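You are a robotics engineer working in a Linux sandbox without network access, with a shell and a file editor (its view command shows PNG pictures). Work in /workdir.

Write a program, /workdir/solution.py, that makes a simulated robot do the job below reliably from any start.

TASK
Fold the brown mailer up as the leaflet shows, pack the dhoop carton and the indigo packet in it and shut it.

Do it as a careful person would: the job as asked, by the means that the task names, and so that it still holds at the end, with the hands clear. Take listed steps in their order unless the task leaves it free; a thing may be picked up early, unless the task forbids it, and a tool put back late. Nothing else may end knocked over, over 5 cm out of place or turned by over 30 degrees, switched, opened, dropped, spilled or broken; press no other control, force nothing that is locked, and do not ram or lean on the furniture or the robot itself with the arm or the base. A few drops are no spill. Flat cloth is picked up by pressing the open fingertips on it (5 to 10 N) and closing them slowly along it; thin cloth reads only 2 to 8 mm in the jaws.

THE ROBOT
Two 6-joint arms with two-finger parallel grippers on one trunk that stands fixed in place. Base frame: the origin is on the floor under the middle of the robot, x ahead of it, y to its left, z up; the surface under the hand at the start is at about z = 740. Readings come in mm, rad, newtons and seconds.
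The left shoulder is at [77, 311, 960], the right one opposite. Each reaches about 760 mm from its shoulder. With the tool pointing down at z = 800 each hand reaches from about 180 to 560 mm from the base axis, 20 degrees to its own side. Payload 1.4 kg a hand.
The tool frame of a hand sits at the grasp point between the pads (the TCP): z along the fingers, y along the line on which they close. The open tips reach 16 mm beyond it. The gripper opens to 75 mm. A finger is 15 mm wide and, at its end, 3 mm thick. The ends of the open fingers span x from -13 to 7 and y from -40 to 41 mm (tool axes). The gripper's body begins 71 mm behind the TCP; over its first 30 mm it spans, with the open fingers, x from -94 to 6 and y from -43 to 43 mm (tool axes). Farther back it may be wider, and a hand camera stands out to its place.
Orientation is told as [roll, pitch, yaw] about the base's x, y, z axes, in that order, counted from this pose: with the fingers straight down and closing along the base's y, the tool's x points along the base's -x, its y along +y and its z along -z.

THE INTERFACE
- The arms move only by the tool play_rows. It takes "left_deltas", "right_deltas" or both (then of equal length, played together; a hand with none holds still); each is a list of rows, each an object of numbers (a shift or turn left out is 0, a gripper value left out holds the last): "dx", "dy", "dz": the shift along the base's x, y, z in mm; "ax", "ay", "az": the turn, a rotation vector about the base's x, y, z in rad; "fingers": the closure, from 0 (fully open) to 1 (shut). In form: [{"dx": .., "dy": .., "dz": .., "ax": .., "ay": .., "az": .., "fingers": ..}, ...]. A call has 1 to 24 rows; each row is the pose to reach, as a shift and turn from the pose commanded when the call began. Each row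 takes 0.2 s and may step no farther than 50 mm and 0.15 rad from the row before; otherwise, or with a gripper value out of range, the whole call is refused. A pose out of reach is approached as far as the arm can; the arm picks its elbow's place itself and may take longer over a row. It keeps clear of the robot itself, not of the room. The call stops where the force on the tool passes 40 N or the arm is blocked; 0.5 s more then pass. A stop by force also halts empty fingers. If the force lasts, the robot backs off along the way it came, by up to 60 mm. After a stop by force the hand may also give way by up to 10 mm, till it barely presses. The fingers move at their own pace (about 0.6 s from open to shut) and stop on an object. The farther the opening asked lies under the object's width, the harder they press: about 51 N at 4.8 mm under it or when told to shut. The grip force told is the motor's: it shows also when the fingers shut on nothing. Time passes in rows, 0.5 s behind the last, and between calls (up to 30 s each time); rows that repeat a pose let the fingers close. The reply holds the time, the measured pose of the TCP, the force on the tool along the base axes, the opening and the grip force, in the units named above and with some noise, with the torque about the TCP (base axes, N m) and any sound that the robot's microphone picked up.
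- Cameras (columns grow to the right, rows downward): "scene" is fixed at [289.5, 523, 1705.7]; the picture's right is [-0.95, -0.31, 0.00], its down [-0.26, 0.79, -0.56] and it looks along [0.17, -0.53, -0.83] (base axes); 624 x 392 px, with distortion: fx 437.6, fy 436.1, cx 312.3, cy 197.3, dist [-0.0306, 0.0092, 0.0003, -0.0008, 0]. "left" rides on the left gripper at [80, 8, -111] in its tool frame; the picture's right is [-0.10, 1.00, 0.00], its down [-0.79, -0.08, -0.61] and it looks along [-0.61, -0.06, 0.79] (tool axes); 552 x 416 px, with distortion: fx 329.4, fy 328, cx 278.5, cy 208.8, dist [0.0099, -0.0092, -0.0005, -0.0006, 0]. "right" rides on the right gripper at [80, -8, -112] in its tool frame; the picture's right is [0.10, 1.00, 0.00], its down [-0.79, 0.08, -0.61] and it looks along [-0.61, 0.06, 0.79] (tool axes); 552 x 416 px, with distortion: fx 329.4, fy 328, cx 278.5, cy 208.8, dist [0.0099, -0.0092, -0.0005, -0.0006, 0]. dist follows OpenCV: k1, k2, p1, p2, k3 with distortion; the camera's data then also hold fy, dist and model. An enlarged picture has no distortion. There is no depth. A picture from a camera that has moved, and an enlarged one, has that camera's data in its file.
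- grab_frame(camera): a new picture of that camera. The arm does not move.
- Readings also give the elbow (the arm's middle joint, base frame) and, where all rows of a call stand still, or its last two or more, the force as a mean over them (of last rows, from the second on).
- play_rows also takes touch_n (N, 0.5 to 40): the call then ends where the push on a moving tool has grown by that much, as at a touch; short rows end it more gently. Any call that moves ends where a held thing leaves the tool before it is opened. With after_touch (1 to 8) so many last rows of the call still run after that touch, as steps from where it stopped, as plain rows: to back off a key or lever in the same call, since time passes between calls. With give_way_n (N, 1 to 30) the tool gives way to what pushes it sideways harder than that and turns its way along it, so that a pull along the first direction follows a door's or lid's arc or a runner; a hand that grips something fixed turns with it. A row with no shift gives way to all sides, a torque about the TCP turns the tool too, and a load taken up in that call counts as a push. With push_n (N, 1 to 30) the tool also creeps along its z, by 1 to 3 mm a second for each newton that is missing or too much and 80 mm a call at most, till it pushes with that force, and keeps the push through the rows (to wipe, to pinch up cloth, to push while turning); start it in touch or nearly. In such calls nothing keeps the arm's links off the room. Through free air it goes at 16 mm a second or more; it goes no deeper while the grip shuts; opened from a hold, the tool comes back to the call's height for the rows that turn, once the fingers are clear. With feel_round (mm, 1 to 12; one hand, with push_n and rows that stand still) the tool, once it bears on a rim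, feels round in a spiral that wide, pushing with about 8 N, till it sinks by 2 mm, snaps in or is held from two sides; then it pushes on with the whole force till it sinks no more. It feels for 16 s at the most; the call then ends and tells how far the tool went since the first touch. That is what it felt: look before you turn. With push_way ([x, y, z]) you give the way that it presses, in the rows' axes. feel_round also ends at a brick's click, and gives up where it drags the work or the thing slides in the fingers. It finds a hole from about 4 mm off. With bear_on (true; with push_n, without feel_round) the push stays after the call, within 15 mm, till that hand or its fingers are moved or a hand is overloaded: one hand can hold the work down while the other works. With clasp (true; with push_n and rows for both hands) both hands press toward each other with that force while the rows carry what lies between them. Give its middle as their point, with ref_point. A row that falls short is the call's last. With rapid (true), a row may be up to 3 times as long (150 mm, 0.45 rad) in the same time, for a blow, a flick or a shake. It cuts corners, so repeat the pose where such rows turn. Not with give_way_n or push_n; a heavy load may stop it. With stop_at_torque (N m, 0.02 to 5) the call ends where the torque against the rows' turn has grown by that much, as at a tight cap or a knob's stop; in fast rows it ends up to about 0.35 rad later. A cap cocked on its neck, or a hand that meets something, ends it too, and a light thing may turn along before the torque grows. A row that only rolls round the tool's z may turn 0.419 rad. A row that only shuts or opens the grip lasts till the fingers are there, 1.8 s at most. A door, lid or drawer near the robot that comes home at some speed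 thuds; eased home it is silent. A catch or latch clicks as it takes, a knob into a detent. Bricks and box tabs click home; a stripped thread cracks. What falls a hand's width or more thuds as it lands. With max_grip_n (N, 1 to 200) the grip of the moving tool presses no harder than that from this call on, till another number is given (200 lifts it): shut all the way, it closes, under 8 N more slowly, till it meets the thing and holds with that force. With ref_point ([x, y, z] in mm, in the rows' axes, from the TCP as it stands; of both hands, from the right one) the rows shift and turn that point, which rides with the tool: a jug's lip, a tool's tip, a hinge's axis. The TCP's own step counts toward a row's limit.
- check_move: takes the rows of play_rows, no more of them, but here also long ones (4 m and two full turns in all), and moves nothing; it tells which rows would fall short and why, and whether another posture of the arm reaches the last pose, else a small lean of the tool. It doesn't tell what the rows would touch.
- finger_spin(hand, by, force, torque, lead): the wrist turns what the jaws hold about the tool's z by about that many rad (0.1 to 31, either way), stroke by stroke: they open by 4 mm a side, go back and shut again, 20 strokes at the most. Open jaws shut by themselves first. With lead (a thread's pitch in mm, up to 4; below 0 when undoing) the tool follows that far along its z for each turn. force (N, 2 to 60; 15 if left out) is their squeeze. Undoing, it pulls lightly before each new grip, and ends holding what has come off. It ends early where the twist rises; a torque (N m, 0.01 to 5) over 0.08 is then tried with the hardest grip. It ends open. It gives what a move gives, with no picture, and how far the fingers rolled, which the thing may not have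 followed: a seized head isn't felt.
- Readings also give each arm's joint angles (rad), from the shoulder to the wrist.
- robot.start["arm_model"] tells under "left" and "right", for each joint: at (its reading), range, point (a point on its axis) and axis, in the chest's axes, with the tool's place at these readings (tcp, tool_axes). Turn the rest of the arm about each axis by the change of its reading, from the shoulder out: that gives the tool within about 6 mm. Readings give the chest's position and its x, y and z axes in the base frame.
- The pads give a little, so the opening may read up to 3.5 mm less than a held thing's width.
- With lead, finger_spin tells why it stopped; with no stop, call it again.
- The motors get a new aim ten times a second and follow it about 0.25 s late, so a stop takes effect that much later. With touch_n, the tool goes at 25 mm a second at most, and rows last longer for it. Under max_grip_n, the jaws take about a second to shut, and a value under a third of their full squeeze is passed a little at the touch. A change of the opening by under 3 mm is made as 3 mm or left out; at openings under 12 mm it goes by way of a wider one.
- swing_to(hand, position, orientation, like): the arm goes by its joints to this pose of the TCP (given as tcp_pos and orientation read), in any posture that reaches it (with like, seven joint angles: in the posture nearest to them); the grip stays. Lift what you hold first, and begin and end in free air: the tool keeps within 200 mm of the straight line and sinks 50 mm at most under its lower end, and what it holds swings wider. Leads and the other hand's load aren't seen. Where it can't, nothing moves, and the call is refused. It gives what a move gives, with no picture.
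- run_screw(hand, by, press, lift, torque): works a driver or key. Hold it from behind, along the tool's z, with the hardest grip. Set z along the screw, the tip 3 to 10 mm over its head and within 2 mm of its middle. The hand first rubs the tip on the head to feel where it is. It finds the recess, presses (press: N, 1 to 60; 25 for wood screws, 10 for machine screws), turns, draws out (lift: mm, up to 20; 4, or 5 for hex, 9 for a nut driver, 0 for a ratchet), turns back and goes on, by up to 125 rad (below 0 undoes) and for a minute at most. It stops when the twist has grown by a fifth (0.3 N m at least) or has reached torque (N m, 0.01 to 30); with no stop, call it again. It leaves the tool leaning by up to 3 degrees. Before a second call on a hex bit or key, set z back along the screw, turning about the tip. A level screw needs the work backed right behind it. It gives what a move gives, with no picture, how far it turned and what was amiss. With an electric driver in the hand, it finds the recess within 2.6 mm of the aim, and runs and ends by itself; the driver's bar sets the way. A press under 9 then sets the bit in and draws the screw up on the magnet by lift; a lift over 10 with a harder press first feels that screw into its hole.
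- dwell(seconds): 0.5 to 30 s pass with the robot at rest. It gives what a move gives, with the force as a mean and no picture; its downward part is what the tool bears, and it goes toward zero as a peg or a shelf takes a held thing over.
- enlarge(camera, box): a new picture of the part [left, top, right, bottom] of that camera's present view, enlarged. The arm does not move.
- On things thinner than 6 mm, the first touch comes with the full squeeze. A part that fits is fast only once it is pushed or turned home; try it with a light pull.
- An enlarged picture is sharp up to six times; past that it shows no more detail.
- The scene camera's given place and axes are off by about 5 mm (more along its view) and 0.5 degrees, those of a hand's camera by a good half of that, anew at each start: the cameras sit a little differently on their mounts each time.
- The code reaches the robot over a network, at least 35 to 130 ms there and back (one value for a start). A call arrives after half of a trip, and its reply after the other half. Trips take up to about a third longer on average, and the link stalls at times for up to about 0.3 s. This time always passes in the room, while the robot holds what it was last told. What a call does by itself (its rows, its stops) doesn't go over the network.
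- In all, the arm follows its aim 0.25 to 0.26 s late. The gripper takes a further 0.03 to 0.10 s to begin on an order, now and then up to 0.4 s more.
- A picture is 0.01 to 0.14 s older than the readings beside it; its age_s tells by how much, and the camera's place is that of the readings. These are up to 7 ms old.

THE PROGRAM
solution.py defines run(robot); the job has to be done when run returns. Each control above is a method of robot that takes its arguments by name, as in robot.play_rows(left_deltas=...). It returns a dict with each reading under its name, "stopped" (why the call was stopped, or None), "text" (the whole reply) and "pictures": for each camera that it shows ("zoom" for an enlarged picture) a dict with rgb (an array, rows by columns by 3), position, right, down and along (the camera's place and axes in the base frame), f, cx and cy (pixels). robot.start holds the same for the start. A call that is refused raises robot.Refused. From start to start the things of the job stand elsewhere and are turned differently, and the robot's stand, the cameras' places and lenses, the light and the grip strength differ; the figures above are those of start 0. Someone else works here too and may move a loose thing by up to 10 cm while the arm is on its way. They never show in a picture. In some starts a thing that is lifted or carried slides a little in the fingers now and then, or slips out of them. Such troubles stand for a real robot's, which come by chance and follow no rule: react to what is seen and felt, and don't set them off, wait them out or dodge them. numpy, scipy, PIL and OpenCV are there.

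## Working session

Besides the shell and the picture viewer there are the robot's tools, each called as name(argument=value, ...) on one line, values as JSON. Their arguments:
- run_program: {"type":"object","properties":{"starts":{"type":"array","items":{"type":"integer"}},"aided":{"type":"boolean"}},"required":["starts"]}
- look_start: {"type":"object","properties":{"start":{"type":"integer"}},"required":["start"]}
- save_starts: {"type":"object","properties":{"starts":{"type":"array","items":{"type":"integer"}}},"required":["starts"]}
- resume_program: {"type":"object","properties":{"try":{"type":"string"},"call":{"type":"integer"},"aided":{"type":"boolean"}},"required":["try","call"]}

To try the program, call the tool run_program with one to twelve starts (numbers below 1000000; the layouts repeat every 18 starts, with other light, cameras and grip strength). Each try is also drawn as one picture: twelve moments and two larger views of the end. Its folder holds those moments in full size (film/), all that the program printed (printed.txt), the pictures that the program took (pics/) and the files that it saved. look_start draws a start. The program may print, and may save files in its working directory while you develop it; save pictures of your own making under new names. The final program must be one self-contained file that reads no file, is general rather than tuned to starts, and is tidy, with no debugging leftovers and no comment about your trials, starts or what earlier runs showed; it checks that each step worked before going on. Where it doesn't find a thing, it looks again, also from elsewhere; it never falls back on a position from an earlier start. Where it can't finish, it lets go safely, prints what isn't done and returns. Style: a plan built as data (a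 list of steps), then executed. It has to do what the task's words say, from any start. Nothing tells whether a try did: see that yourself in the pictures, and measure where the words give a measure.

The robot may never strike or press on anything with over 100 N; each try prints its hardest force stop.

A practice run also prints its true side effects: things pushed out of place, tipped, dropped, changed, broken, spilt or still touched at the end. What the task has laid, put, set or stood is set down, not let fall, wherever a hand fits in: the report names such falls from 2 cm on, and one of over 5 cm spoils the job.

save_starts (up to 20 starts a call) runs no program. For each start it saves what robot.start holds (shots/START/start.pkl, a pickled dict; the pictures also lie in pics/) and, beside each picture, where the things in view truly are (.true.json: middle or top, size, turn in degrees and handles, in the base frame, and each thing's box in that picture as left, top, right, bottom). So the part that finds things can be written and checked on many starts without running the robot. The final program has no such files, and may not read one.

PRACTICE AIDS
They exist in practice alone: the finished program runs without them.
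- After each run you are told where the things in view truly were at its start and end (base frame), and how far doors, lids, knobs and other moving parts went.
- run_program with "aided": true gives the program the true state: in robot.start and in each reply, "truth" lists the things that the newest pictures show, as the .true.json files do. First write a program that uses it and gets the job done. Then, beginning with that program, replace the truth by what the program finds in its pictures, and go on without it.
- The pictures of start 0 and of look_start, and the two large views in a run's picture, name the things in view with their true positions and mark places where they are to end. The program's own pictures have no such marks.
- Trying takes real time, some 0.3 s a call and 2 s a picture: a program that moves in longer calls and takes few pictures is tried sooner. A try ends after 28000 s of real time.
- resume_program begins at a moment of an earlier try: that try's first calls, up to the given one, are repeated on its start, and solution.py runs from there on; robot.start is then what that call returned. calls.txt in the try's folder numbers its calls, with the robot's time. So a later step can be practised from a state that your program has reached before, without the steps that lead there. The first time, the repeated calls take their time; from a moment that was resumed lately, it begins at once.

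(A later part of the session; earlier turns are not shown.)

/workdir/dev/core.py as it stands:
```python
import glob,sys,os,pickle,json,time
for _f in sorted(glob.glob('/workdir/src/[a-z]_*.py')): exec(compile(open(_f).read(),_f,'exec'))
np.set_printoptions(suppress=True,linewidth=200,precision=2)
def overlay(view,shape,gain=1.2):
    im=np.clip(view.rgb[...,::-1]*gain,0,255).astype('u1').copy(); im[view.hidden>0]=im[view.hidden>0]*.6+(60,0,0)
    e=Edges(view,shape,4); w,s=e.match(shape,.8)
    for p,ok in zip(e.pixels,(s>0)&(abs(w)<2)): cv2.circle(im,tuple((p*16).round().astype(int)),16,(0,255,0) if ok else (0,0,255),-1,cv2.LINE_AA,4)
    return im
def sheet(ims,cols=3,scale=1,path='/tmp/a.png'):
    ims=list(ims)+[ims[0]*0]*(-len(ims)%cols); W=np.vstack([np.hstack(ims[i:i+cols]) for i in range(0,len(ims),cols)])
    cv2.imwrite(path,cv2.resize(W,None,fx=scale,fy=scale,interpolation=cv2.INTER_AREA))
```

```bash
cd /workdir && cat src/k_lid.py src/z_plan.py
```

```text
# ---------------------------------------------------------------------------------------------------
# Steps: the lid. Only a wing that is pinched flat gives a firm hold on it. As its crease would then
# set past square, such a pinch lasts for three or four seconds; in between the wing is held loosely.
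# ---------------------------------------------------------------------------------------------------

STOOD_UP, RAISED, ENTERED = 12, 40, 67     # the lid's angle as the wings and the tuck flap are bent, and as that is in
SNUG, LOOSE = 16, 22                       # openings that keep a wing short of flat
WING_DEPTH = {'left': 30, 'right': 33}     # how far past a wing's crease the fingertips hold it
WING_SWEEP = ((0, 55, 1), (20, 55, 3.5), (45, 55, 3.5), (70, 55, 3), (95, 55, 3), (120, 52, 3))  # angle, opening, force
TUCKING = ((30, 95, 45, 2.5), (40, 118, 42, 5), (50, 128, 40, 7), (60, 128, 36, 7), (64, 122, 32, 6),
           (68, 112, 28, 4), (68, 104, 28, 0))     # lid, tuck flap, the finger's distance from its crease, force


def on_lid(box, side, s, v, off=0):
    """The point `s` from the lid's crease and `v` to a side, `off` the lid toward its inside."""
    return box.point('lid', LID_U + s, SIDES[side] * v, HALF_CARD + off)


def along_lid(box, side, slant=74, skew=0):
    """The tool's turn in the plane of the lid, pointing in from a side; `skew` eases the wrist."""
    return box.axes('lid') @ pointing((-cos(slant), -sin(slant) * SIDES[side], -sin(skew)), -X)


def lid_angle(box):
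    """The lid's angle from the table, which shows better than the folds that add up to it."""
    return box['back'] + box['lid']


def standing(box, angle):
    """The mailer with its lid at an angle from the table."""
    return box.but(lid=angle - box['back'])


def by_lid_edge(box, opening=0, down=0):
    """The left hand's grip across the crease of its flat wing."""
    return Aim(on_lid(box, 'left', 68, 84), along_lid(box, 'left'), opening, -down * Z)


def by_folded_wing(box, side, opening=0, down=0, depth=None):
    """One fingertip on a folded wing, and the other on the outside of the lid."""
    tips = on_lid(box, side, 58, WING_V - (depth or WING_DEPTH[side]), max(1.5, opening / 2 - HALF_CARD))
    return Aim(tips, along_lid(box, side), opening, -down * Z, TIP * Z)


def behind_wing(box, side, angle, opening, force=0, gap=0):
    """The tip of the finger that is on the lid's inside, on the outside of a wing."""
    wing, turn = f'{side}_wing', along_lid(box, side)
    box = box.but(**{wing: angle})
    return Aim(box.point(wing, LID_U + 58, SIDES[side] * (WING_V + 35), -1 - gap), turn, opening,
               force * box.axes(wing)[:, 2], (0, np.sign(turn[:, 1] @ box.axes('lid')[:, 2]) * (opening / 2 + 1), TIP))


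def behind_flap(box, lid, flap, reach=47, force=0, gap=0):
    """The right fingertips on the outside of the tuck flap, `reach` from its crease."""
    box = box.but(lid=lid, flap=flap)
    ahead = np.interp(lid + min(flap, 115), (40, 150, 175), (15, 45, 60))
    return Aim(box.point('flap', FLAP_U + reach, 30, HALF_CARD - 5 - gap),
               box.ground[:3, :3] @ hand_turn('right', 25, ahead), 0, force * box.axes('flap')[:, 2], TIP * Z)


def on_top(box, lid, s, force=0, gap=0):
    """The right fingertips on the outside of the lid."""
    box = box.but(lid=lid)
    return Aim(on_lid(box, 'right', s, 5, -2 - gap), box.ground[:3, :3] @ hand_turn('right', 15, 15), 0,
               force * (box.axes('lid')[:, 2] - Z) / 2, TIP * Z)


def aside(box, side, aim):
    """An aim drawn back from the lid."""
    return replace(aim.backed(55), turn=along_lid(box, side, skew=10))


def against(holder, aim, share=1):
    """The aim of a holding hand that takes up the push of another."""
    return holder.pushing(holder.force - share * aim.force, aim.point)


def way_to_lid(box, side):
    """Two aims: high up at the mailer's side, and beside its lid."""
    box = standing(box, max(88, lid_angle(box)))
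    return [over(box, (10, 250 * SIDES[side], 240), hand_turn(side, 35, 10)),
            Aim(on_lid(box, side, 90, 205), along_lid(box, side, 62, 10), 60)]


def come_beside_lid(job, sides):
    for stage, rest in enumerate((0, 2)):
        job.hands.travel({side: way_to_lid(job.box, side)[stage] for side in sides}, rest)


def come_behind_flap(job):
    box = job.box
    aim = partial(behind_flap, box, box['lid'], box['flap'])
    job.hands.travel({'right': aim(70, gap=35).shifted(-100 * Y)}, rest=0)
    job.hands.move({'right': [aim(gap=25), aim(gap=8)]}, rest=2)
    job.hands.insist('right', aim(gap=8))


def bring_to_middle(job):
    hold_wall(job, 'left')
    job.carry(way_between(job.box, placed(job, 395, y=0))[1:], down=1, step=12)
    lift_off(job, 'left')
    job.look_over()


def in_the_middle(job):
    return lies_at(job.box, placed(job, 395, y=0), 21)


def raise_lid(job):
    """The left hand grips the lid, stands it up, and takes the mailer by it to where both hands reach it well."""
    job.look_over()
    if job.box['lid'] < 0 and not in_the_middle(job):
        bring_to_middle(job)
    come_beside_lid(job, ['left'])
    hands, box = job.hands, job.box
    angle = lid_angle(box)
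    meeting = by_lid_edge(standing(box, angle + 3), 60)
    hands.move({'left': [aside(standing(box, max(angle, 82)), 'left', meeting.backed(17)),
                         replace(meeting, turn=along_lid(standing(box, max(angle, 72)), 'left', skew=4))]})
    angles = np.linspace(max(angle, 64), box['back'] + RAISED, 6)
    hands.move({'left': [by_lid_edge(standing(box, angles[0]))]}, rest=3)
    hands.check_grip(['left'])
    way = [standing(box, each) for each in angles[1:]]
    way += way_between(way[-1], placed(job, 450, y=0, lid=RAISED))[2:]
    ready = over(way[-1], (-20, -230, 220), hand_turn('right', 35, 10), contact=TIP * Z)
    hands.move({'left': [by_lid_edge(each, down=1.5) for each in way], 'right': [ready] * len(way)}, step=25)
    job.box = way[-1]
    job.note_hold('left')
    job.look_over(sides=['right'], flap=20, lid=5)


def fold_flap(job):
    """The right hand bends the tuck flap past square, while the left holds the lid."""
    raise_lid(job)
    come_behind_flap(job)
    hands, box = job.hands, job.box
    holder = replace(hands.here('left', 0), force=-2 * Z)
    hold = np.linalg.inv(box.frame('lid')) @ holder.pose
    lid, flap, force = box['lid'], box['flap'], 3.5
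    for _ in range(20):
        aim = behind_flap(box, lid, flap + 14, 47 - flap / 25, force)
        hands.move({'right': [aim], 'left': [against(holder, aim)]}, step=12)
        s, _, off = apply(hold @ np.linalg.inv(hands.tool('left')) @ hands.tool('right'), TIP * Z)
        before, flap = flap, np.degrees(np.arctan2(off - HALF_CARD, s - FLAP_U)) + 6
        force = min(force + 1, 8) if flap < before + 5 else 3.5
        if flap > 103:
            break
    else:
        raise Trouble('the tuck flap does not bend')
    easing = [behind_flap(box, lid, *each) for each in ((85, 47), (55, 47), (55, 55, 0, 30))]
    hands.move({'right': easing, 'left': [holder] * 3}, step=20)
    job.look_over(box.but(flap=58), sides=['right'], flap=15, lid=5)


def into_loose_hold(box, side):
    """Three aims: the fingertips work their way well onto a wing that is nearly folded, and ease off."""
    snug = by_folded_wing(box, side, SNUG)
    return [replace(snug, force=2.5 * snug.turn[:, 2]), snug, by_folded_wing(box, side, LOOSE)]


def sweep_wings(job, sides, firm=None, then=None):
    """Sweeps wings over. For a single one, the other hand takes a `firm` hold and `then` a lighter one."""
    hands, box = job.hands, job.box
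    first = max(0, min(box[f'{side}_wing'] for side in sides) - 5)
    behind = {side: behind_wing(box, side, first, 55, gap=15) for side in sides}
    hands.move({side: [aside(box, side, aim), aim] for side, aim in behind.items()})
    sweeps = {side: [behind_wing(box, side, first, 55, gap=10)]
              + [behind_wing(box, side, *each) for each in WING_SWEEP if each[0] >= first]
              + into_loose_hold(box, side) for side in sides}
    if firm:
        sweeps[OTHER[sides[0]]] = [against(firm, aim, 0.8) for aim in sweeps[sides[0]][:-1]] + [then]
    hands.move(sweeps, step=16)
    job.box = box.but(**{f'{side}_wing': 143 for side in sides})


def crease_wings(job):
    """The left hand holds the lid while the right folds its wing; then they change parts."""
    if 'left' not in job.holds:
        raise_lid(job)
    hands, box = job.hands, job.box.but(lid=STOOD_UP)
    hands.move({'left': [by_lid_edge(box.but(lid=lid), down=1) for lid in (STOOD_UP + 14, STOOD_UP)]}, step=20)
    job.box = box
    come_beside_lid(job, ['right'])
    before = hands.here('left').point
    sweep_wings(job, ['right'], by_lid_edge(box, down=0.5), by_lid_edge(box))
    x, y, _ = hands.here('left').point - before
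    job.box = box = job.box.but(x=box['x'] + x, y=box['y'] + y)
    hands.move({'left': [by_lid_edge(box, AJAR)]}, rest=2)
    hands.move({'left': [aside(box, 'left', by_lid_edge(box, AJAR).backed(35))]})
    sweep_wings(job, ['left'], by_folded_wing(box, 'right'), by_folded_wing(box, 'right', LOOSE))


def retake_wings(job):
    """Both hands pinch wings that have been creased before, and stand the lid up by them."""
    job.look_over()
    come_beside_lid(job, SIDES)
    sweep_wings(job, list(SIDES))
    hands, way = job.hands, [job.box, placed(job, 450, y=0, lid=0)]
    hands.move({side: [by_folded_wing(box, side, down=1) for box in way] for side in SIDES}, step=12)
    hands.check_grip(SIDES, most=10)
    job.box = way[-1].but(lid=STOOD_UP)
    hands.move({side: [by_folded_wing(job.box, side, LOOSE)] for side in SIDES}, step=12)


def fold_wings(job):
    """Folds the wings in. The left hand stays on its wing, which it hides: so its place on the lid is checked."""
    if job.box['left_wing'] > 45:
        retake_wings(job)
    else:
        crease_wings(job)
    job.note_hold('left')
    leaving = [by_folded_wing(job.box, 'right', opening) for opening in (35, 48, 61, WIDEST)]
    job.hands.move({'right': leaving}, step=9)
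    job.hands.move({'right': [leaving[-1].backed(60)] + way_to_lid(job.box, 'right')[::-1]}, step=25, rest=0)
    job.look_over(job.box.but(right_wing=93), sides=['right'], flap=15, right_wing=15, left_wing=15)
    _, v, off = apply(np.linalg.inv(job.box.frame('lid')) @ job.hands.tool('left'), TIP * Z)
    if v > WING_V - 12 or abs(off - LOOSE / 2) > 14:
        job.box = job.box.but(left_wing=0)
        raise Trouble('the left hand is not on its wing')


def wings_folded(job):
    return min(job.box['left_wing'], job.box['right_wing']) > 78


def off_wing(box, opening, force=(0, 0, 0)):
    """The left hand on its wing, tilted so that its lower finger clears the side wall."""
    aim = by_folded_wing(box, 'left', opening, depth=26)
    return replace(aim, turn=about(box.ground[:3, 0], 12) @ aim.turn, force=force)


def tuck_flap_in(job):
    """The left hand brings the lid down by its wing, while the right presses the tuck flap against the wings."""
    if 'left' not in job.holds:
        fold_wings(job)
    come_behind_flap(job)
    hands, box = job.hands, job.box
    path = [(box['lid'] + 6, box['flap'], 47, 1)] + [each for each in TUCKING if each[0] > box['lid'] + 10]
    pushes = [behind_flap(box, *each) for each in path]
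    holds = [against(by_folded_wing(box.but(lid=lid), 'left', down=2, depth=27), push)
             for (lid, *_), push in zip(path, pushes)]
    entered = box.but(lid=ENTERED, flap=101, left_wing=155)
    hands.move({'right': pushes + [behind_flap(box, ENTERED + 1, 100, 28, gap=15)],
                'left': holds + [off_wing(entered.but(lid=ENTERED + 1), SNUG, -2 * Z)]}, step=20)
    hands.move({'right': [behind_flap(box, ENTERED + 1, 100, -65, gap=35)]}, step=12)
    job.look_over(entered, sides=['right'], others=[entered.but(flap=60), entered.but(lid=58)])


def flap_is_in(job):
    return job.box['flap'] > 80 and lid_angle(job.box) > 151.5


def lid_is_shut(job):
    return flap_is_in(job) and lid_angle(job.box) > 176


def stand_lid_up(job):
    """The left hand pinches its wing again, opens the lid by it and sets the mailer straight."""
    hands, box = job.hands, job.box
    way = [box.but(lid=lid) for lid in np.linspace(min(box['lid'], ENTERED), STOOD_UP, 4)]
    way.append(placed(job, 450, y=0, lid=STOOD_UP, flap=60))
    hands.move({'left': [by_folded_wing(each, 'left', down=2, depth=27) for each in way]}, step=15)
    hands.check_grip(['left'], most=10)
    job.look_over(way[-1], sides=['right'], flap=15)


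def leave_wing(job):
    hands, box = job.hands, job.box
    del job.holds['left']
    hands.move({'left': [hands.here('left')]}, step=10)
    clear = over(box, (0, 220, 150), hand_turn('left', 50, 20), contact=TIP * Z)
    hands.move({'left': [hands.here('left', 22).backed(70), clear]}, step=12)


def shut_lid(job):
    """Once the tuck flap is in, the right hand takes the lid over and presses it home."""
    if not flap_is_in(job):
        tuck_flap_in(job)
    if not flap_is_in(job):
        print('shut the lid: the tuck flap is not in yet')
        stand_lid_up(job)
        tuck_flap_in(job)
    if not flap_is_in(job):
        raise Trouble('the tuck flap did not go in')
    hands, box, lid = job.hands, job.box, job.box['lid']
    hands.travel({'right': on_top(box, lid, 26, gap=50)}, rest=0)
    hands.move({'right': [on_top(box, lid, 26, gap=12)]}, step=15, rest=0)
    hands.move({'right': [on_top(box, lid, 26, 7)]}, step=6)
    if 'left' in job.holds:
        leave_wing(job)
    for lid, force in ((75, 11), (83, 15), (90, 20)):
        hands.move({'right': [on_top(box, lid, 26, force)]}, step=6)
    hands.move({'right': [on_top(box, 90, 26, gap=25), on_top(box, 90, 92, gap=25)]}, step=20, rest=0)
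    hands.move({'right': [on_top(box, 90, 92), on_top(box, 90, 92, 10)]}, step=6, rest=3)
    hands.move({'right': [on_top(box, 90, 92, gap=5), on_top(box, 90, 92, gap=80)]}, step=20)
    shut = box.but(lid=90, flap=90, left_wing=94, right_wing=94)
    job.look_over(shut, others=[shut.but(lid=70, flap=100), shut.but(lid=54, flap=60), shut.but(lid=35, flap=60)])


# ---------------------------------------------------------------------------------------------------
# The plan
# ---------------------------------------------------------------------------------------------------

ATTEMPTS = 4


@dataclass
class Step:
    name: str
    act: Callable
    done: Callable
    halfway: tuple = ()      # folds with which a failed attempt may leave the mailer


def folded(crease, least):
    return lambda job: job.box[crease] > least


def latched(side):
    return lambda job: side in job.latched


def rocked():
    return [dict(back=30)] + [dict(back=angle, pitch=angle) for angle in (24, 28, 32)]


def half_rolled(side):
    return [dict(zip((f'{side}_outer', f'{side}_top', f'{side}_inner'), folds))
            for folds in ((40, 0, 34), (50, 35, 70), (50, 55, 40), (68, 35, 75), (88, 65, 112))]


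def half_shut(left, right, stages=((-15, 0), (18, 0), (18, 60))):
    return [dict(lid=lid, flap=flap, left_wing=left, right_wing=right) for lid, flap in stages]


def cleared(item):
    return lambda job: item in job.cleared


def packed(item):
    return lambda job: item in job.packed


PLAN = [
    Step('find the blank', calibrate, lambda job: job.room is not None),
    *(Step(f'see that the {item.name} is out of the way', partial(clear_the_way, item=item), cleared(item))
      for item in (DHOOP, INDIGO)),
    Step('raise the side flaps', raise_side_flaps, side_flaps_raised),
    Step('bring the blank to the work place', bring_to_place, at_work_place),
    Step('crease the back wall', crease_back_wall, folded('back', 20), rocked()),
    Step('fold up the front wall', fold_front_wall, folded('front', 72), rocked()),
    Step('fold up the back wall', fold_back_wall, back_wall_folded,
         [dict(back=30, lid=0), dict(back=30, lid=45), dict(back=55, lid=0)]),
    *(Step(f'fold in the {side} {wall} ear', partial(fold_ear, side=side, wall=wall), folded(f'{side}_{wall}_ear', 76))
      for side in SIDES for wall in ('back', 'front')),
    *(Step(f'fold the {side} side wall', partial(fold_side, side=side), latched(side), half_rolled(side))
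      for side in SIDES),
    Step('bring the mailer to the middle', bring_to_middle, in_the_middle),
    *(Step(f'pack the {item.name}', partial(pack, item=item), packed(item)) for item in (DHOOP, INDIGO)),
    Step('fold the tuck flap', fold_flap, folded('flap', 40), half_shut(0, 0)),
    Step('fold the wings', fold_wings, wings_folded, half_shut(0, 0) + half_shut(0, 80) + half_shut(80, 93)),
    Step('shut the lid', shut_lid, lid_is_shut, half_shut(94, 94, ((18, 60), (35, 60), (54, 60), (70, 100)))),
]


def let_go(job):
    """Sets down what is carried. Then each hand, a holding one last, is eased, opened and drawn back and up."""
    hands, holding = job.hands, list(job.holds)
    job.holds.clear()
    with suppress(*job.mishaps):
        put_back(job)
    for side in [side for side in SIDES if side not in holding] + holding[::-1]:
        with suppress(*job.mishaps):
            hands.release(side, min(WIDEST, max(hands.opening(side) + 8, 24)))
        for _ in range(2):
            here = hands.here(side)
            if here.point[2] < TABLE + 165:
                with suppress(*job.mishaps):
                    hands.move({side: [here.backed(70), here.backed(70).shifted(100 * Z)]}, step=20)


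def take_stock(job, step):
    let_go(job)
    if job.room is not None:
        box = job.box.but(pitch=0)
        job.look_over(box, others=[box.but(**folds) for folds in step.halfway], x=25, y=25, yaw=10,
                      **dict.fromkeys(CREASES, 20))


def carry_out(job, step):
    for job.attempt in range(ATTEMPTS):
        try:
            if job.attempt:
                take_stock(job, step)
            if not step.done(job):
                step.act(job)
            if step.done(job):
                return True
            print(f'{step.name}: it did not work')
        except job.mishaps as trouble:
            print(f'{step.name}: {trouble}')
    return False


def run(robot):
    job = Job(robot)
    for index, step in enumerate(PLAN):
        if not carry_out(job, step):
            let_go(job)
            print('Not done:', '; '.join(each.name for each in PLAN[index:]))
            break
```

View /tmp/a.png

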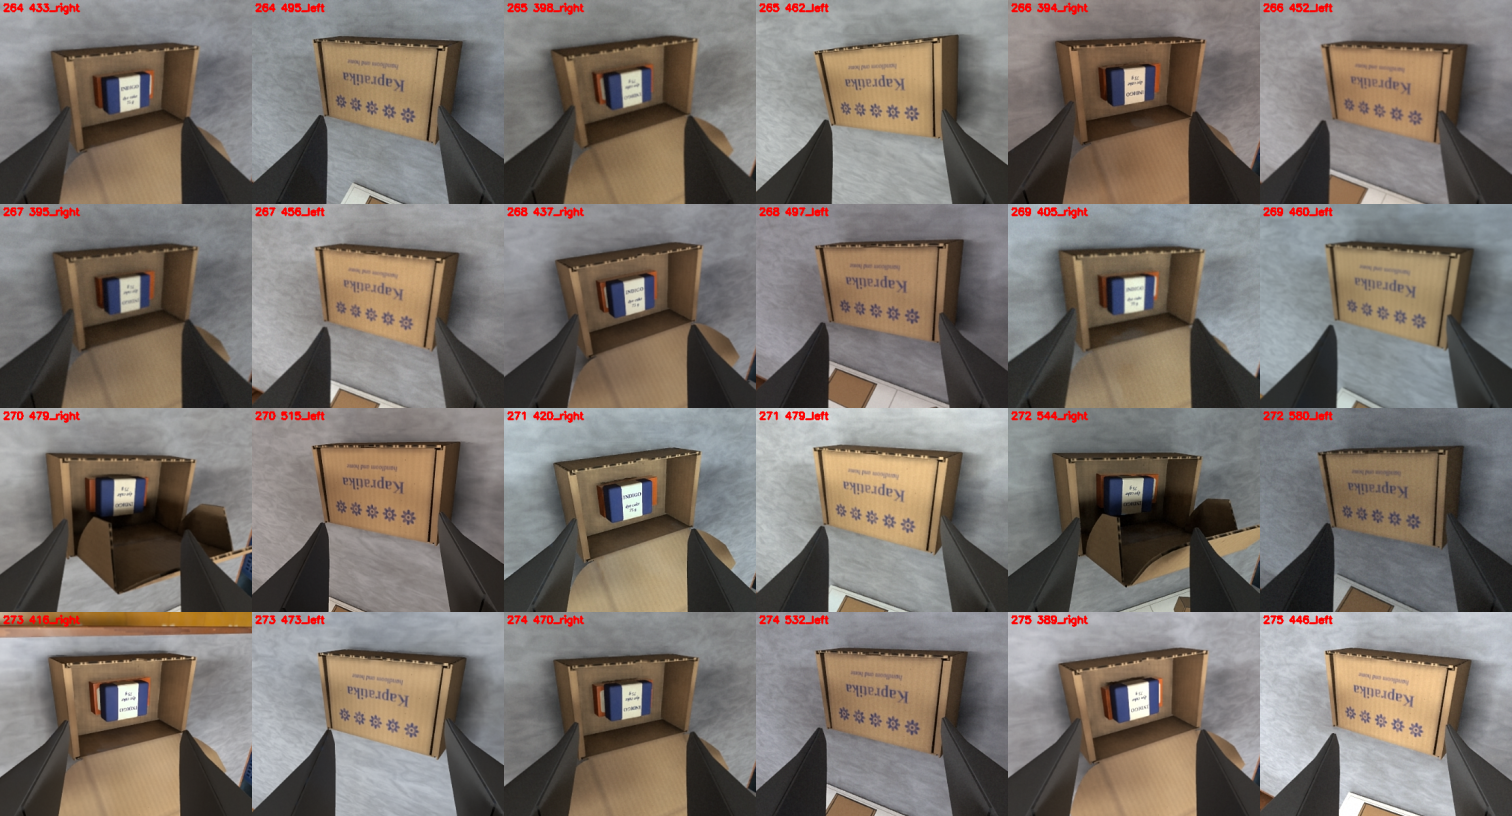

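```bash
cd /workdir && for s in 270 272; do ls runs/153_start$s; tail -150 runs/153_start$s/calls.txt | cut -c1-100 | grep -n grab | head -40; ls runs/153_start$s/pics | sort -n | tail -32 | tr '\n' ' '; done
```

```text
calls.txt
film
film.png
pics
printed.txt
solution.py
1:315 639.8 s grab_frame
5:319 644.1 s grab_frame
9:323 652.9 s grab_frame
20:334 673.9 s grab_frame
21:335 674.1 s grab_frame
23:337 677.8 s grab_frame
25:339 681.2 s grab_frame
27:341 685.1 s grab_frame
31:345 689.7 s grab_frame
35:349 698.4 s grab_frame
42:356 714.4 s grab_frame
43:357 714.6 s grab_frame
45:359 718.3 s grab_frame
47:361 721.1 s grab_frame
48:362 721.3 s grab_frame
55:369 736.8 s grab_frame
73:387 759.8 s grab_frame
86:400 789.1 s grab_frame
93:407 802.2 s grab_frame
94:408 802.4 s grab_frame
96:410 815.4 s grab_frame
97:411 815.6 s grab_frame
107:421 837.4 s grab_frame
114:428 850.3 s grab_frame
115:429 850.4 s grab_frame
117:431 861.7 s grab_frame
118:432 861.9 s grab_frame
128:442 883.2 s grab_frame
135:449 898.9 s grab_frame
149:463 931.0 s grab_frame
150:464 931.2 s grab_frame
417_right.json 417_right.png 435_right.json 435_right.png 449_right.json 449_right.png 456_left.json 456_left.png 457_right.json 457_right.png 460_left.json 460_left.png 461_right.json 461_right.png 471_right.json 471_right.png 478_left.json 478_left.png 479_right.json 479_right.png 482_left.json 482_left.png 483_right.json 483_right.png 493_right.json 493_right.png 500_right.json 500_right.png 515_left.json 515_left.png 516_right.json 516_right.png calls.txt
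film
film.png
pics
printed.txt
solution.py
9:385 740.6 s grab_frame
10:386 740.8 s grab_frame
12:388 744.3 s grab_frame
14:390 747.0 s grab_frame
15:391 747.2 s grab_frame
22:398 762.2 s grab_frame
42:418 787.3 s grab_frame
55:431 815.8 s grab_frame
62:438 828.7 s grab_frame
63:439 828.9 s grab_frame
65:441 841.7 s grab_frame
66:442 841.9 s grab_frame
73:449 856.5 s grab_frame
86:462 884.3 s grab_frame
93:469 897.2 s grab_frame
94:470 897.4 s grab_frame
96:472 907.8 s grab_frame
97:473 907.9 s grab_frame
107:483 929.4 s grab_frame
114:490 942.2 s grab_frame
115:491 942.3 s grab_frame
117:493 953.0 s grab_frame
118:494 953.1 s grab_frame
128:504 975.1 s grab_frame
135:511 990.9 s grab_frame
149:525 1022.5 s grab_frame
150:526 1022.6 s grab_frame
493_right.json 493_right.png 501_right.json 501_right.png 514_right.json 514_right.png 522_left.json 522_left.png 523_right.json 523_right.png 525_left.json 525_left.png 526_right.json 526_right.png 536_right.json 536_right.png 543_left.json 543_left.png 544_right.json 544_right.png 547_left.json 547_left.png 548_right.json 548_right.png 558_right.json 558_right.png 565_right.json 565_right.png 580_left.json 580_left.png 581_right.json 581_right.png 
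```

```bash
cd /workdir && cat dev/recal2.py; cat dev/mont.py; A=runs/153_start270/pics; B=runs/153_start272/pics; ls $B | grep png | sort -n | tail -22 | tr '\n' ' '; python3 dev/mont.py 3 0.9 $A/449_right.png $A/471_right.png $A/493_right.png $B/501_right.png $B/514_right.png $B/536_right.png $B/558_right.png; sed -n 385,400p runs/153_start270/calls.txt | cut -c1-120
```

```text
"""rebuilds the sightings of a FINAL run from its pictures: python3 dev/recal2.py runs/147_start251"""
exec(open('/workdir/dev/core.py').read())
import types
run=sys.argv[1]; n=run.split('start')[1]
start=pickle.load(open(f'shots/{n}/start.pkl','rb'))
class R: pass
rb=R(); rb.start=start; rb.Refused=KeyError
job=Job(rb); H=job.hands
def pic(f):
    p=json.load(open(f[:-3]+'json')); p['rgb']=cv2.imread(f)[...,::-1].copy(); return p
files=sorted(f for f in glob.glob(run+'/pics/*.png') if not os.path.basename(f).startswith('000'))
def setpose(side,tool):
    q=H.arms[side].posture_for(Aim(tool[:3,3],tool[:3,:3]))[0]
    j=list(start[f'{side}_joint angles'])
    for k,i in enumerate(JOINTS): j[i]=q[k]
    H.readings=dict(H.readings); H.readings[f'{side}_joint angles']=j; H.readings[f'{side}_tcp_pos']=tool[:3,3]
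    H.readings[f'{side}_orientation']=Rotation.from_matrix(tool[:3,:3]@DOWN).as_euler('xyz')
def sight(f,blank):
    side='left' if 'left' in f else 'right'; p=pic(f)
    setpose(side,camera_pose(p)@np.linalg.inv(job.eyes.told[side])); setpose(OTHER[side],stand_by(OTHER[side]).pose)
    job.eyes.robot=types.SimpleNamespace(grab_frame=lambda camera:{'pictures':{camera:p}})
    return sight_blank(job,side,blank)
if __name__=='__main__' and sys.argv[0].endswith('recal2.py'):
  ALL=[]
  for a in range(int(sys.argv[2])):
    S=[]; blank=job.box; names=[]
    for k,f in enumerate(files[18*a:18*a+18]):
        s=sight(f,blank)
        if s and k%9==0: blank=s.blank
        if s: S.append(s); names.append(os.path.basename(f)[:-4])
        else: print('none',f)
    arms,mounts,box,err=solve_calibration(H.arms,job.eyes.told,S)
    print(names); print(err,{h:np.degrees(o.offsets).round(1).tolist() for h,o in arms.items()},[round(box[k],1) for k in('x','y','yaw')])
    print({h:difference(mounts[h],job.eyes.told[h])*(1,1,1,57,57,57) for h in SIDES},{h:fingertips_seen([s.view for s in S if s.side==h],job.eyes.told[h]).round(1).tolist() for h in SIDES})
    ALL.append((S,names))
    if a==0: sheet([overlay(s.view,s.blank) for s in S],5,.58)
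  pickle.dump([([ (s.side,s.joints,s.view.camera,dict(s.blank),s.information) for s in S],n) for S,n in ALL],open('/tmp/s251.pkl','wb'))
import sys,cv2,numpy as np,os
# usage: mont.py cols scale files...
c=int(sys.argv[1]); s=float(sys.argv[2]); F=sys.argv[3:]
I=[cv2.imread(f) for f in F]
w=max(i.shape[1] for i in I); h=max(i.shape[0] for i in I)
W=np.zeros((h*((len(I)+c-1)//c),w*c,3),'u1')
for k,i in enumerate(I):
    cv2.putText(i,os.path.basename(F[k])[:-4],(4,16),0,0.55,(0,255,255),1)
    W[(k//c)*h:(k//c)*h+i.shape[0],(k%c)*w:(k%c)*w+i.shape[1]]=i
cv2.imwrite('/tmp/a.png',cv2.resize(W,None,fx=s,fy=s,interpolation=cv2.INTER_AREA if s<1 else cv2.INTER_CUBIC))
447_right.png 468_right.png 482_right.png 489_left.png 490_right.png 492_left.png 493_right.png 501_right.png 514_right.png 522_left.png 523_right.png 525_left.png 526_right.png 536_right.png 543_left.png 544_right.png 547_left.png 548_right.png 558_right.png 565_right.png 580_left.png 581_right.png 385 757.0 s play_rows
386 759.6 s play_rows
387 759.8 s grab_frame
388 762.1 s play_rows
389 763.5 s play_rows
390 767.5 s play_rows
391 769.2 s play_rows
392 773.2 s play_rows
393 774.4 s play_rows
394 776.0 s play_rows
395 777.6 s play_rows
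396 780.9 s play_rows
397 782.5 s play_rows
398 787.2 s play_rows
399 789.0 s play_rows
400 789.1 s grab_frame
```

```bash
cd /workdir && cat src/f_job.py src/c_vision.py
```

```text
# ---------------------------------------------------------------------------------------------------
# What the steps share
# ---------------------------------------------------------------------------------------------------

CAMERA_DOUBT = (1, 1, 1, 0.004, 0.004, 0.004)
AJAR = 36          # the opening with which a panel is met and left
FLAP_REST, FLAP_HELD = 34, 66


def over(box, point, turn, opening=None, force=(0, 0, 0), contact=(0, 0, 0)):
    """An aim that is given in the mailer's level frame."""
    axes = box.ground[:3, :3]
    return Aim(apply(box.ground, point), axes @ turn, opening, axes @ force, contact)


def by_faces(box, panel, spot, along, across, opening=0, down=0):
    """The aim that has a panel between the pads. The spot and the directions are those on the flat blank."""
    return Aim(box.point(panel, *spot), box.axes(panel) @ pointing((*along, 0), (*across, 0)), opening, -down * Z)


def by_side_flap(box, side, angle, opening=0, down=0, tilt=5):
    """The aim that has a side's inner wall between the pads, folded by `angle` from the outer wall."""
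    sign = SIDES[side]
    return by_faces(box.but(side, top=0, inner=angle), f'{side}_inner', (0, sign * (INNER_V + 42)),
                    (sin(tilt), -sign * cos(tilt)), (-1, 0), opening, down)


def way_to_flap(box, side, tilt):
    """Five aims: steep open jaws come in along a side flap, then shut as they lift it."""
    angle, flap = box[f'{side}_top'] + box[f'{side}_inner'], f'{side}_inner'
    meeting = replace(by_side_flap(box, side, 58, AJAR + 2, tilt=tilt),
                      point=by_side_flap(box, side, max(36, angle + 3)).point)
    outside = meeting.point + 50 * SIDES[side] * box.axes(flap)[:, 1]
    return [replace(meeting, point=outside + 25 * box.axes('floor')[:, 2]), replace(meeting, point=outside), meeting,
            by_side_flap(box, side, 58, tilt=tilt), by_side_flap(box, side, FLAP_HELD, down=2, tilt=tilt)]


class Eyes:
    """Turns the hand cameras' pictures into views."""

    def __init__(self, robot, hands):
        self.robot, self.hands = robot, hands
        self.told = {side: np.linalg.inv(arm.tool) @ camera_pose(robot.start['pictures'][side])
                     for side, arm in hands.arms.items()}
        self.mounts = dict(self.told)

    def view(self, side):
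        picture = self.robot.grab_frame(camera=side)['pictures'][side]
        arm = self.hands.arms[side]
        posture = arm.posture_read(camera_pose(picture) @ np.linalg.inv(self.told[side]), self.hands.joints(side))
        view = View(picture, arm.forward(posture) @ self.mounts[side],
                    self.hands.parts(side)[:-3] + self.hands.parts(OTHER[side]))
        view.joints = posture - arm.offsets
        return view


class Job:
    """What is known about the things, and the acts that several steps use."""

    def __init__(self, robot):
        self.hands = Hands(robot)
        self.eyes = Eyes(robot, self.hands)
        self.mishaps = Trouble, robot.Refused, ValueError      # the last from a fit that breaks down
        self.box = Shape.flat(x=400)
        self.room = None     # the least and the greatest x of the blank as found: so much of the table is free
        self.lane = None     # the y at which the mailer is folded
        self.holds = {}      # for each hand that holds the mailer, its pose in the frame of the floor
        self.latched = set()
        self.items = {}      # where each item was seen last
        self.cleared = set()     # the items that were seen to be out of the way
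        self.load = None     # the item that is being carried, with the hand and the grasp
        self.packed = []
        self.attempt = 0     # how often the present step has been tried before

    def look(self, expected=None, sides=SIDES, others=(), **doubts):
        """Fits the mailer to new pictures from where the hands are. `others` are further shapes that it may have."""
        expected = expected or self.box
        views = [self.eyes.view(side) for side in sides]
        doubts = dict(x=10, y=10, yaw=4) | {name: 8 for name in CREASES if expected[name]} | doubts
        fits = [self.fit(views, shape, shape, doubts) for shape in (expected, *others)]
        if all(fit.quality < 0.6 for fit in fits):
            doubts |= dict(x=100, y=100, yaw=30)
            fits.append(self.fit(views, scan_table(views, expected, 120), expected, doubts))
        fit = max(fits, key=lambda each: each.quality)
        if fit.quality < 0.4:
            raise Trouble('the mailer is not to be made out')
        self.box = fit.shape
        return fit

    @staticmethod
    def fit(views, start, expected, doubts):
        shape, _ = search_shape(views, start, expected, doubts, (16, 8, 4, 2))
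        return fit_edges([copy(view) for view in views], shape, expected, doubts, CAMERA_DOUBT)

    def look_over(self, expected=None, ahead=10, **options):
        """Takes the free hands up to where they see the mailer, so far `ahead` of its middle, and looks."""
        self.box = expected or self.box
        middle = apply(self.box.ground, (ahead, 0, 30))
        self.hands.travel({side: lookout(side, middle) for side in SIDES if side not in self.holds})
        return self.look(**options)

    def held(self, box, side, down=0):
        """The aim of a holding hand that has the mailer's floor where `box` has it."""
        tool = box.frame('floor') @ self.holds[side]
        return Aim(tool[:3, 3], tool[:3, :3], 0, -down * Z)

    def note_hold(self, side):
        self.holds[side] = np.linalg.inv(self.box.frame('floor')) @ self.hands.tool(side)

    def hold_flaps(self, sides, tilt=None):
        """Grips side flaps by their faces, which holds the whole mailer."""
        box, ways = self.box, {}
        for side in [side for side in sides if side not in self.holds]:
            tilts = [tilt] if tilt else (5, -10, 20, -20, 30, -30, 40)
            way = partial(way_to_flap, box, side)
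            ways[side] = way(self.hands.arms[side].easiest(tilts, way))
        if not ways:
            return
        self.hands.travel({side: way[0] for side, way in ways.items()})
        self.hands.move({side: way[1:3] for side, way in ways.items()}, step=16)
        self.hands.move({side: way[3:] for side, way in ways.items()}, step=8, rest=3)
        self.hands.check_grip(ways)
        for side, way in ways.items():
            self.holds[side] = np.linalg.inv(box.frame('floor')) @ way[-1].pose
            self.box = self.box.but(side, top=0, inner=FLAP_HELD)

    def let_flaps_go(self, sides):
        ways = {}
        for side in [side for side in sides if side in self.holds]:
            tilt = np.degrees(np.arcsin(self.holds.pop(side)[0, 2]))
            self.box = self.box.but(side, inner=FLAP_REST)
            ways[side] = way_to_flap(self.box, side, tilt)[::-1]
        if ways:
            self.hands.move({side: way[2:3] for side, way in ways.items()}, step=8)
            self.hands.move({side: way[3:] for side, way in ways.items()}, step=25, rest=0)

    def carry(self, shapes, down=0, step=40):
        """Takes the mailer through the given places with the hands that hold it."""
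        openings = {side: self.hands.opening(side) for side in self.holds}
        self.hands.move({side: [self.held(box, side, down) for box in shapes] for side in self.holds}, step)
        for side, opening in openings.items():
            self.hands.check_grip([side], opening / 2, opening + 3)
        self.box = shapes[-1]


# ---------------------------------------------------------------------------------------------------
# Seeing the mailer
# ---------------------------------------------------------------------------------------------------

BLANK_CORNER, BLANK_CELL = vec(-125, -232), 0.5


def blank_map():
    """The panel at each spot of the flat blank, -1 beside it."""
    labels = np.full((930, 840), -1, np.int16)
    for index, panel in enumerate(PANELS.values()):
        cv2.fillPoly(labels, [np.round((panel.outline - BLANK_CORNER) / BLANK_CELL).astype(np.int32)], index)
    return labels


def blank_edges():
    """Rows of points on the panels' edges: panel, u, v, outward direction, and the crease there or -1."""
    rows = []
    for name, panel in PANELS.items():
        outline = np.array(panel.outline, float)
        middle = outline.mean(axis=0)
        joined = [other for other in CREASES if name in (other, PANELS[other].parent)]
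        for a, b in zip(outline, np.roll(outline, -1, axis=0)):
            length = np.linalg.norm(b - a)
            normal = vec(b[1] - a[1], a[0] - b[0]) / length
            normal *= np.sign(normal @ (a - middle))
            on = [INDEX[other] for other in joined
                  if np.abs(([a, b] - vec(*PANELS[other].crease)) @ PANELS[other].outward).max() < 0.1]
            count = int(length / 5)
            for k in range(count):
                rows.append((INDEX[name], *(a + (b - a) * (k + 0.5) / count), *normal, on[0] if on else -1))
    return np.array(rows)


BLANK_MAP, BLANK_EDGES = blank_map(), blank_edges()


def ramp(values, low, high):
    return np.clip((values - low) / (high - low), 0, 1)


def sample(image, pixels, outside=0):
    flat = pixels.reshape(len(pixels), -1, 2).astype(np.float32)
    return cv2.remap(image, flat, None, cv2.INTER_LINEAR, borderValue=outside).reshape(pixels.shape[:-1])


def camera_pose(picture):
    axes = np.column_stack([picture['right'], picture['down'], picture['along']])
    return pose(Rotation.from_matrix(axes).as_matrix(), picture['position'])


class View:
    """A picture without distortion or colour cast, its camera's pose, and what the robot hides in it."""

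    def __init__(self, picture, camera, robot_parts):
        self.camera = camera
        self.focal = vec(picture['f'], picture.get('fy', picture['f']))
        self.centre = vec(picture['cx'], picture['cy'])
        lens = np.vstack([np.column_stack([np.diag(self.focal), self.centre]), Z])
        rgb = cv2.undistort(picture['rgb'], lens, np.array(picture.get('dist', [0.0] * 5)))
        rgb = cv2.GaussianBlur(rgb.astype(np.float32), (0, 0), 0.7)
        self.hidden = self.robot_mask(rgb, robot_parts)
        self.rgb = rgb = rgb / self.colour_cast(rgb)
        red, green, blue = np.moveaxis(rgb, 2, 0)
        self.light = np.log(red + green + 10)
        self.warmth = red - blue
        saturation = self.warmth / (red + blue + 6)
        hue = (green - blue) / np.maximum(self.warmth, 1)
        self.card = (ramp(saturation, 0.1, 0.2) * ramp(saturation, 0.66, 0.56)
                     * ramp(hue, 0.3, 0.38) * ramp(hue, 0.8, 0.7))
        grid = np.stack(np.meshgrid(np.arange(3, rgb.shape[1], 6), np.arange(3, rgb.shape[0], 6)), -1).reshape(-1, 2)
        grid = grid[self.hidden[grid[:, 1], grid[:, 0]] == 0]
        self.grid = self.rays(grid), self.card[grid[:, 1], grid[:, 0]], self.light[grid[:, 1], grid[:, 0]]

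    def robot_mask(self, rgb, parts):
        mask = np.zeros(rgb.shape[:2], np.float32)
        for part in parts:
            pixels, depth = self.project(part)
            if depth.min() > 5:
                cv2.fillConvexPoly(mask, cv2.convexHull(pixels.clip(-5000, 5000).astype(np.int32)), 1)
        near = cv2.dilate(mask, np.ones((31, 31)))
        black = (rgb.max(axis=2) < 70) & (np.ptp(rgb, axis=2) < 12)
        return cv2.dilate(np.maximum(mask, near * black), np.ones((7, 7)))

    def colour_cast(self, rgb):
        """The tint of the grey table."""
        colours = rgb[::4, ::4][self.hidden[::4, ::4] == 0]
        grey = colours[(np.ptp(colours, axis=1) < 0.3 * colours.max(axis=1)) & (colours[:, 0] < 1.12 * colours[:, 2])
                       & (colours.min(axis=1) > 50) & (colours.max(axis=1) < 235)]
        if len(grey) < 200:
            return np.ones(3, np.float32)
        return np.median(grey / grey.mean(axis=1, keepdims=True), axis=0)

    def project(self, points):
        local = (points - self.camera[:3, 3]) @ self.camera[:3, :3]
        return local[:, :2] / np.maximum(local[:, 2:], 1) * self.focal + self.centre, local[:, 2]

    def rays(self, pixels):
        return np.column_stack([(pixels - self.centre) / self.focal, np.ones(len(pixels))])

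    def on_level(self, pixels, height):
        rays = self.rays(pixels) @ self.camera[:3, :3].T
        return self.camera[:3, 3] + rays * (height - self.camera[2, 3]) / np.minimum(rays[:, 2:], -0.01)

    def panels_hit(self, shape, rays):
        """The nearest panel along each ray, or -1."""
        seen_from = np.linalg.inv(shape.frames) @ self.camera
        eyes, ways = seen_from[:, :3, 3:], seen_from[:, :3, :3] @ rays.T
        faces = np.where(eyes[:, 2] > HALF_CARD, 2 * HALF_CARD, 0)
        depth = (faces - eyes[:, 2]) / np.where(np.abs(ways[:, 2]) < 1e-6, 1e-6, ways[:, 2])
        u, v = (((eyes[:, k] + depth * ways[:, k] - BLANK_CORNER[k]) / BLANK_CELL + 0.5)
                .clip(0, BLANK_MAP.shape[1 - k] - 1).astype(int) for k in (0, 1))
        depth[(BLANK_MAP[v, u] != np.arange(len(PANELS))[:, None]) | (depth < 0)] = np.inf
        return np.where(np.isfinite(depth.min(axis=0)), depth.argmin(axis=0), -1)

    def shades(self, shape):
        """The panel under each grid point, and the mean brightness of each panel."""
        rays, card, light = self.grid
        panels = self.panels_hit(shape, rays)
        sums, counts = (np.bincount(panels + 1, values, len(PANELS) + 1)[1:] for values in (card * light, card))
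        return panels, np.where(counts > 2, sums / (counts + 1e-6), np.nan)

    def mismatch(self, shape):
        """How many grid points the shape leaves unexplained: card beside it, or no even card on it."""
        _, card, light = self.grid
        panels, shades = self.shades(shape)
        uneven = np.nan_to_num(np.minimum(((light - shades[panels]) / 0.35) ** 2, 1), nan=0.5)
        return np.where(panels < 0, card, 1 - card + 0.6 * card * uneven).sum()


class Edges:
    """The edges of a shape that should show in a view, and how strongly the picture has one nearby."""

    def __init__(self, view, shape, reach):
        self.view = view
        self.panel, crease = BLANK_EDGES[:, [0, 5]].T.astype(int)
        outward = np.column_stack([BLANK_EDGES[:, 3:5], np.zeros(len(crease))])
        facings = np.sign((np.linalg.inv(shape.frames) @ view.camera[:, 3])[:, 2] - HALF_CARD)
        faces, facing = shape.frames[:, :3, 2] * facings[:, None], facings[self.panel]
        folds = np.array([0] + [shape[name] for name in CREASES] + [0])[crease].clip(-110, 110)
        mitre = facing * HALF_CARD * np.tan(np.radians(folds) / 2)
        self.local = np.column_stack([BLANK_EDGES[:, 1:3], HALF_CARD * (1 + facing)]) - outward * mitre[:, None]

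        pixels, depth = view.project(self.points(shape))
        along, out = (view.project(self.points(shape, way))[0] - pixels for way in (np.cross(outward, Z), outward))
        along /= np.linalg.norm(along, axis=1, keepdims=True) + 1e-9
        normal = along[:, ::-1] * (1, -1)
        normal *= np.sign((normal * out).sum(axis=1, keepdims=True))
        inside, outside = (view.panels_hit(shape, view.rays(pixels + k * normal)) for k in (-2.5, 3.5))
        shades = view.shades(shape)[1]
        contrast = np.nan_to_num(shades[self.panel] - shades[outside])
        contrast[(faces[self.panel] * faces[outside]).sum(axis=1) > 0.88] = 0
        shows = ((depth > 30) & (inside == self.panel) & ((outside < 0) | (np.abs(contrast) > 0.15))
                 & (sample(view.hidden, pixels[:, None] + normal[:, None] * [[-4], [0], [4]], 1).max(axis=1) < 0.1))

        self.panel, self.local = self.panel[shows], self.local[shows]
        self.pixels, self.normal = pixels[shows], normal[shows]
        self.offsets = np.arange(-reach, reach + 0.1, 0.5)
        self.strength = np.zeros((0, len(self.offsets)))
        if shows.any():
            self.strength = self.edge_strength(along[shows], outside[shows] < 0, np.sign(contrast[shows]))

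    def points(self, shape, shift=0):
        frames = shape.frames[self.panel]
        return np.einsum('nij,nj->ni', frames[:, :3, :3], self.local + shift) + frames[:, :3, 3]

    def edge_strength(self, along, outline, polarity):
        def profile(image, shift):
            line = self.pixels[:, None] + self.normal[:, None] * (self.offsets + shift)[:, None]
            return sum(sample(image, line + k * along[:, None]) for k in (-1.5, 0, 1.5)) / 3

        view = self.view
        card_in, card_out = profile(view.card, -3), profile(view.card, 4)
        warmth = (profile(view.warmth, -1) - profile(view.warmth, 1)) / (np.abs(profile(view.warmth, -3)) + 10)
        light = (profile(view.light, -1) - profile(view.light, 1)) * polarity[:, None]
        strength = np.where(outline[:, None], 2 * warmth * (1 - card_out), 4 * light * card_out) * card_in
        clear = 1 - np.maximum(profile(view.hidden, -3), profile(view.hidden, 3))
        return np.tanh(np.maximum(strength, 0)) * clear

    def positions(self, shape):
        """How far along its normal each point has moved in the picture."""
        return ((self.view.project(self.points(shape))[0] - self.pixels) * self.normal).sum(axis=1)

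    def match(self, shape, spread):
        """For each point, the way to the likeliest edge in the picture, and that edge's strength."""
        positions = self.positions(shape)
        peaks = (self.strength >= np.roll(self.strength, 1, 1)) & (self.strength > np.roll(self.strength, -1, 1))
        peaks[:, [0, -1]] = False
        score = self.strength * peaks / (1 + ((self.offsets - positions[:, None]) / (2 * spread)) ** 2)
        rows, best = np.arange(len(score)), score.argmax(axis=1).clip(1, len(self.offsets) - 2)
        before, at, after = (self.strength[rows, best + k] for k in (-1, 0, 1))
        fine = 0.25 * np.clip((before - after) / np.minimum(before - 2 * at + after, -1e-6), -1, 1)
        return self.offsets[best] + fine - positions, at * peaks[rows, best] * (at > 0.15)

    def camera_slopes(self, shape):
        """The points' motion along their normals for a shift and a turn of the camera."""
        points = self.points(shape)
        pixels = self.view.project(points)[0]
        shift = np.column_stack([((self.view.project(points - axis * 0.1)[0] - pixels) * self.normal).sum(axis=1) * 10
                                 for axis in (X, Y, Z)])
        return np.hstack([shift, np.cross(points - self.view.camera[:3, 3], shift)])


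def scan_table(views, shape, reach):
    """The shape, shifted by up to `reach` and turned, where it explains the pictures best."""
    shifts = np.arange(-reach, reach + 1, 40)
    trials = (shape.but(x=shape['x'] + x, y=shape['y'] + y, yaw=shape['yaw'] + yaw)
              for x, y, yaw in product(shifts, shifts, range(-40, 41, 20)))
    return min(trials, key=lambda trial: sum(view.mismatch(trial) for view in views))


def search_shape(views, shape, expected, doubts, scales):
    """Coarse fit: tries steps in each value of the shape for as long as they explain more of the pictures."""
    def cost(trial):
        straying = sum(np.log1p(((trial[name] - expected[name]) / doubt) ** 2) for name, doubt in doubts.items())
        return sum(view.mismatch(trial) for view in views) + 1.5 * straying

    loose = [name for name, doubt in doubts.items() if doubt > 2]
    moves = [{name: 0.5 if name in ('yaw', 'roll') else 1} for name in loose]
    moves += [{PANELS[name].parent: 1, name: -1} for name in loose if name in PANELS and PANELS[name].parent in loose]
    best = cost(shape)
    for scale, move, sign in product(scales, moves, (1, -1)):
        for _ in range(4):
            trial = shape.but(**{name: shape[name] + sign * scale * share for name, share in move.items()})
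            if (value := cost(trial)) >= best:
                break
            shape, best = trial, value
    return shape, best


@dataclass
class Fit:
    shape: Shape
    quality: float             # the share of the expected edge points that were found
    seen: np.ndarray           # the number of edge points found on each panel
    information: np.ndarray    # what the pictures alone tell about the values that were fitted


def fit_edges(views, shape, expected, doubts, camera_doubt):
    """Fine fit of the shape's values named in `doubts`, and of each view's camera pose, to the edges."""
    names, given = list(doubts), [view.camera for view in views]
    prior = np.r_[[doubts[name] for name in names], np.tile(camera_doubt, len(views))] ** -2.0
    for reach, spread in ((16, 6), (10, 3), (6, 1.5), (4, 0.8)):
        all_edges = [Edges(view, shape, reach) for view in views]
        for _ in range(3):
            trials = [shape.but(**{name: shape[name] + 0.01}) for name in names]
            information, pull = np.zeros((len(prior),) * 2), np.zeros(len(prior))
            found = []
            for k, edges in enumerate(all_edges):
                ways, strength = edges.match(shape, spread)
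                positions = edges.positions(shape)
                slopes = np.zeros((len(ways), len(prior)))
                for column, trial in enumerate(trials):
                    slopes[:, column] = (edges.positions(trial) - positions) * 100
                slopes[:, len(names) + 6 * k:][:, :6] = edges.camera_slopes(shape)
                weights = strength / (1 + (ways / spread) ** 2) / (2 * spread) ** 2
                information += slopes.T @ (slopes * weights[:, None])
                pull += slopes.T @ (weights * ways)
                found.append(edges.panel[(strength > 0) & (np.abs(ways) < 2)])
            strayed = np.concatenate([[shape[name] - expected[name] for name in names],
                                      *(difference(view.camera, camera) for view, camera in zip(views, given))])
            step = np.linalg.solve(information + np.diag(prior), pull - prior * strayed)
            shape = shape.but(**{name: shape[name] + change for name, change in zip(names, step)})
            for view, twist in zip(views, step[len(names):].reshape(-1, 6)):
                view.camera = nudged(view.camera, twist)
    seen = np.bincount(np.concatenate(found), minlength=len(PANELS))
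    return Fit(shape, seen.sum() / (10 + sum(len(edges.panel) for edges in all_edges)), seen, information)
```

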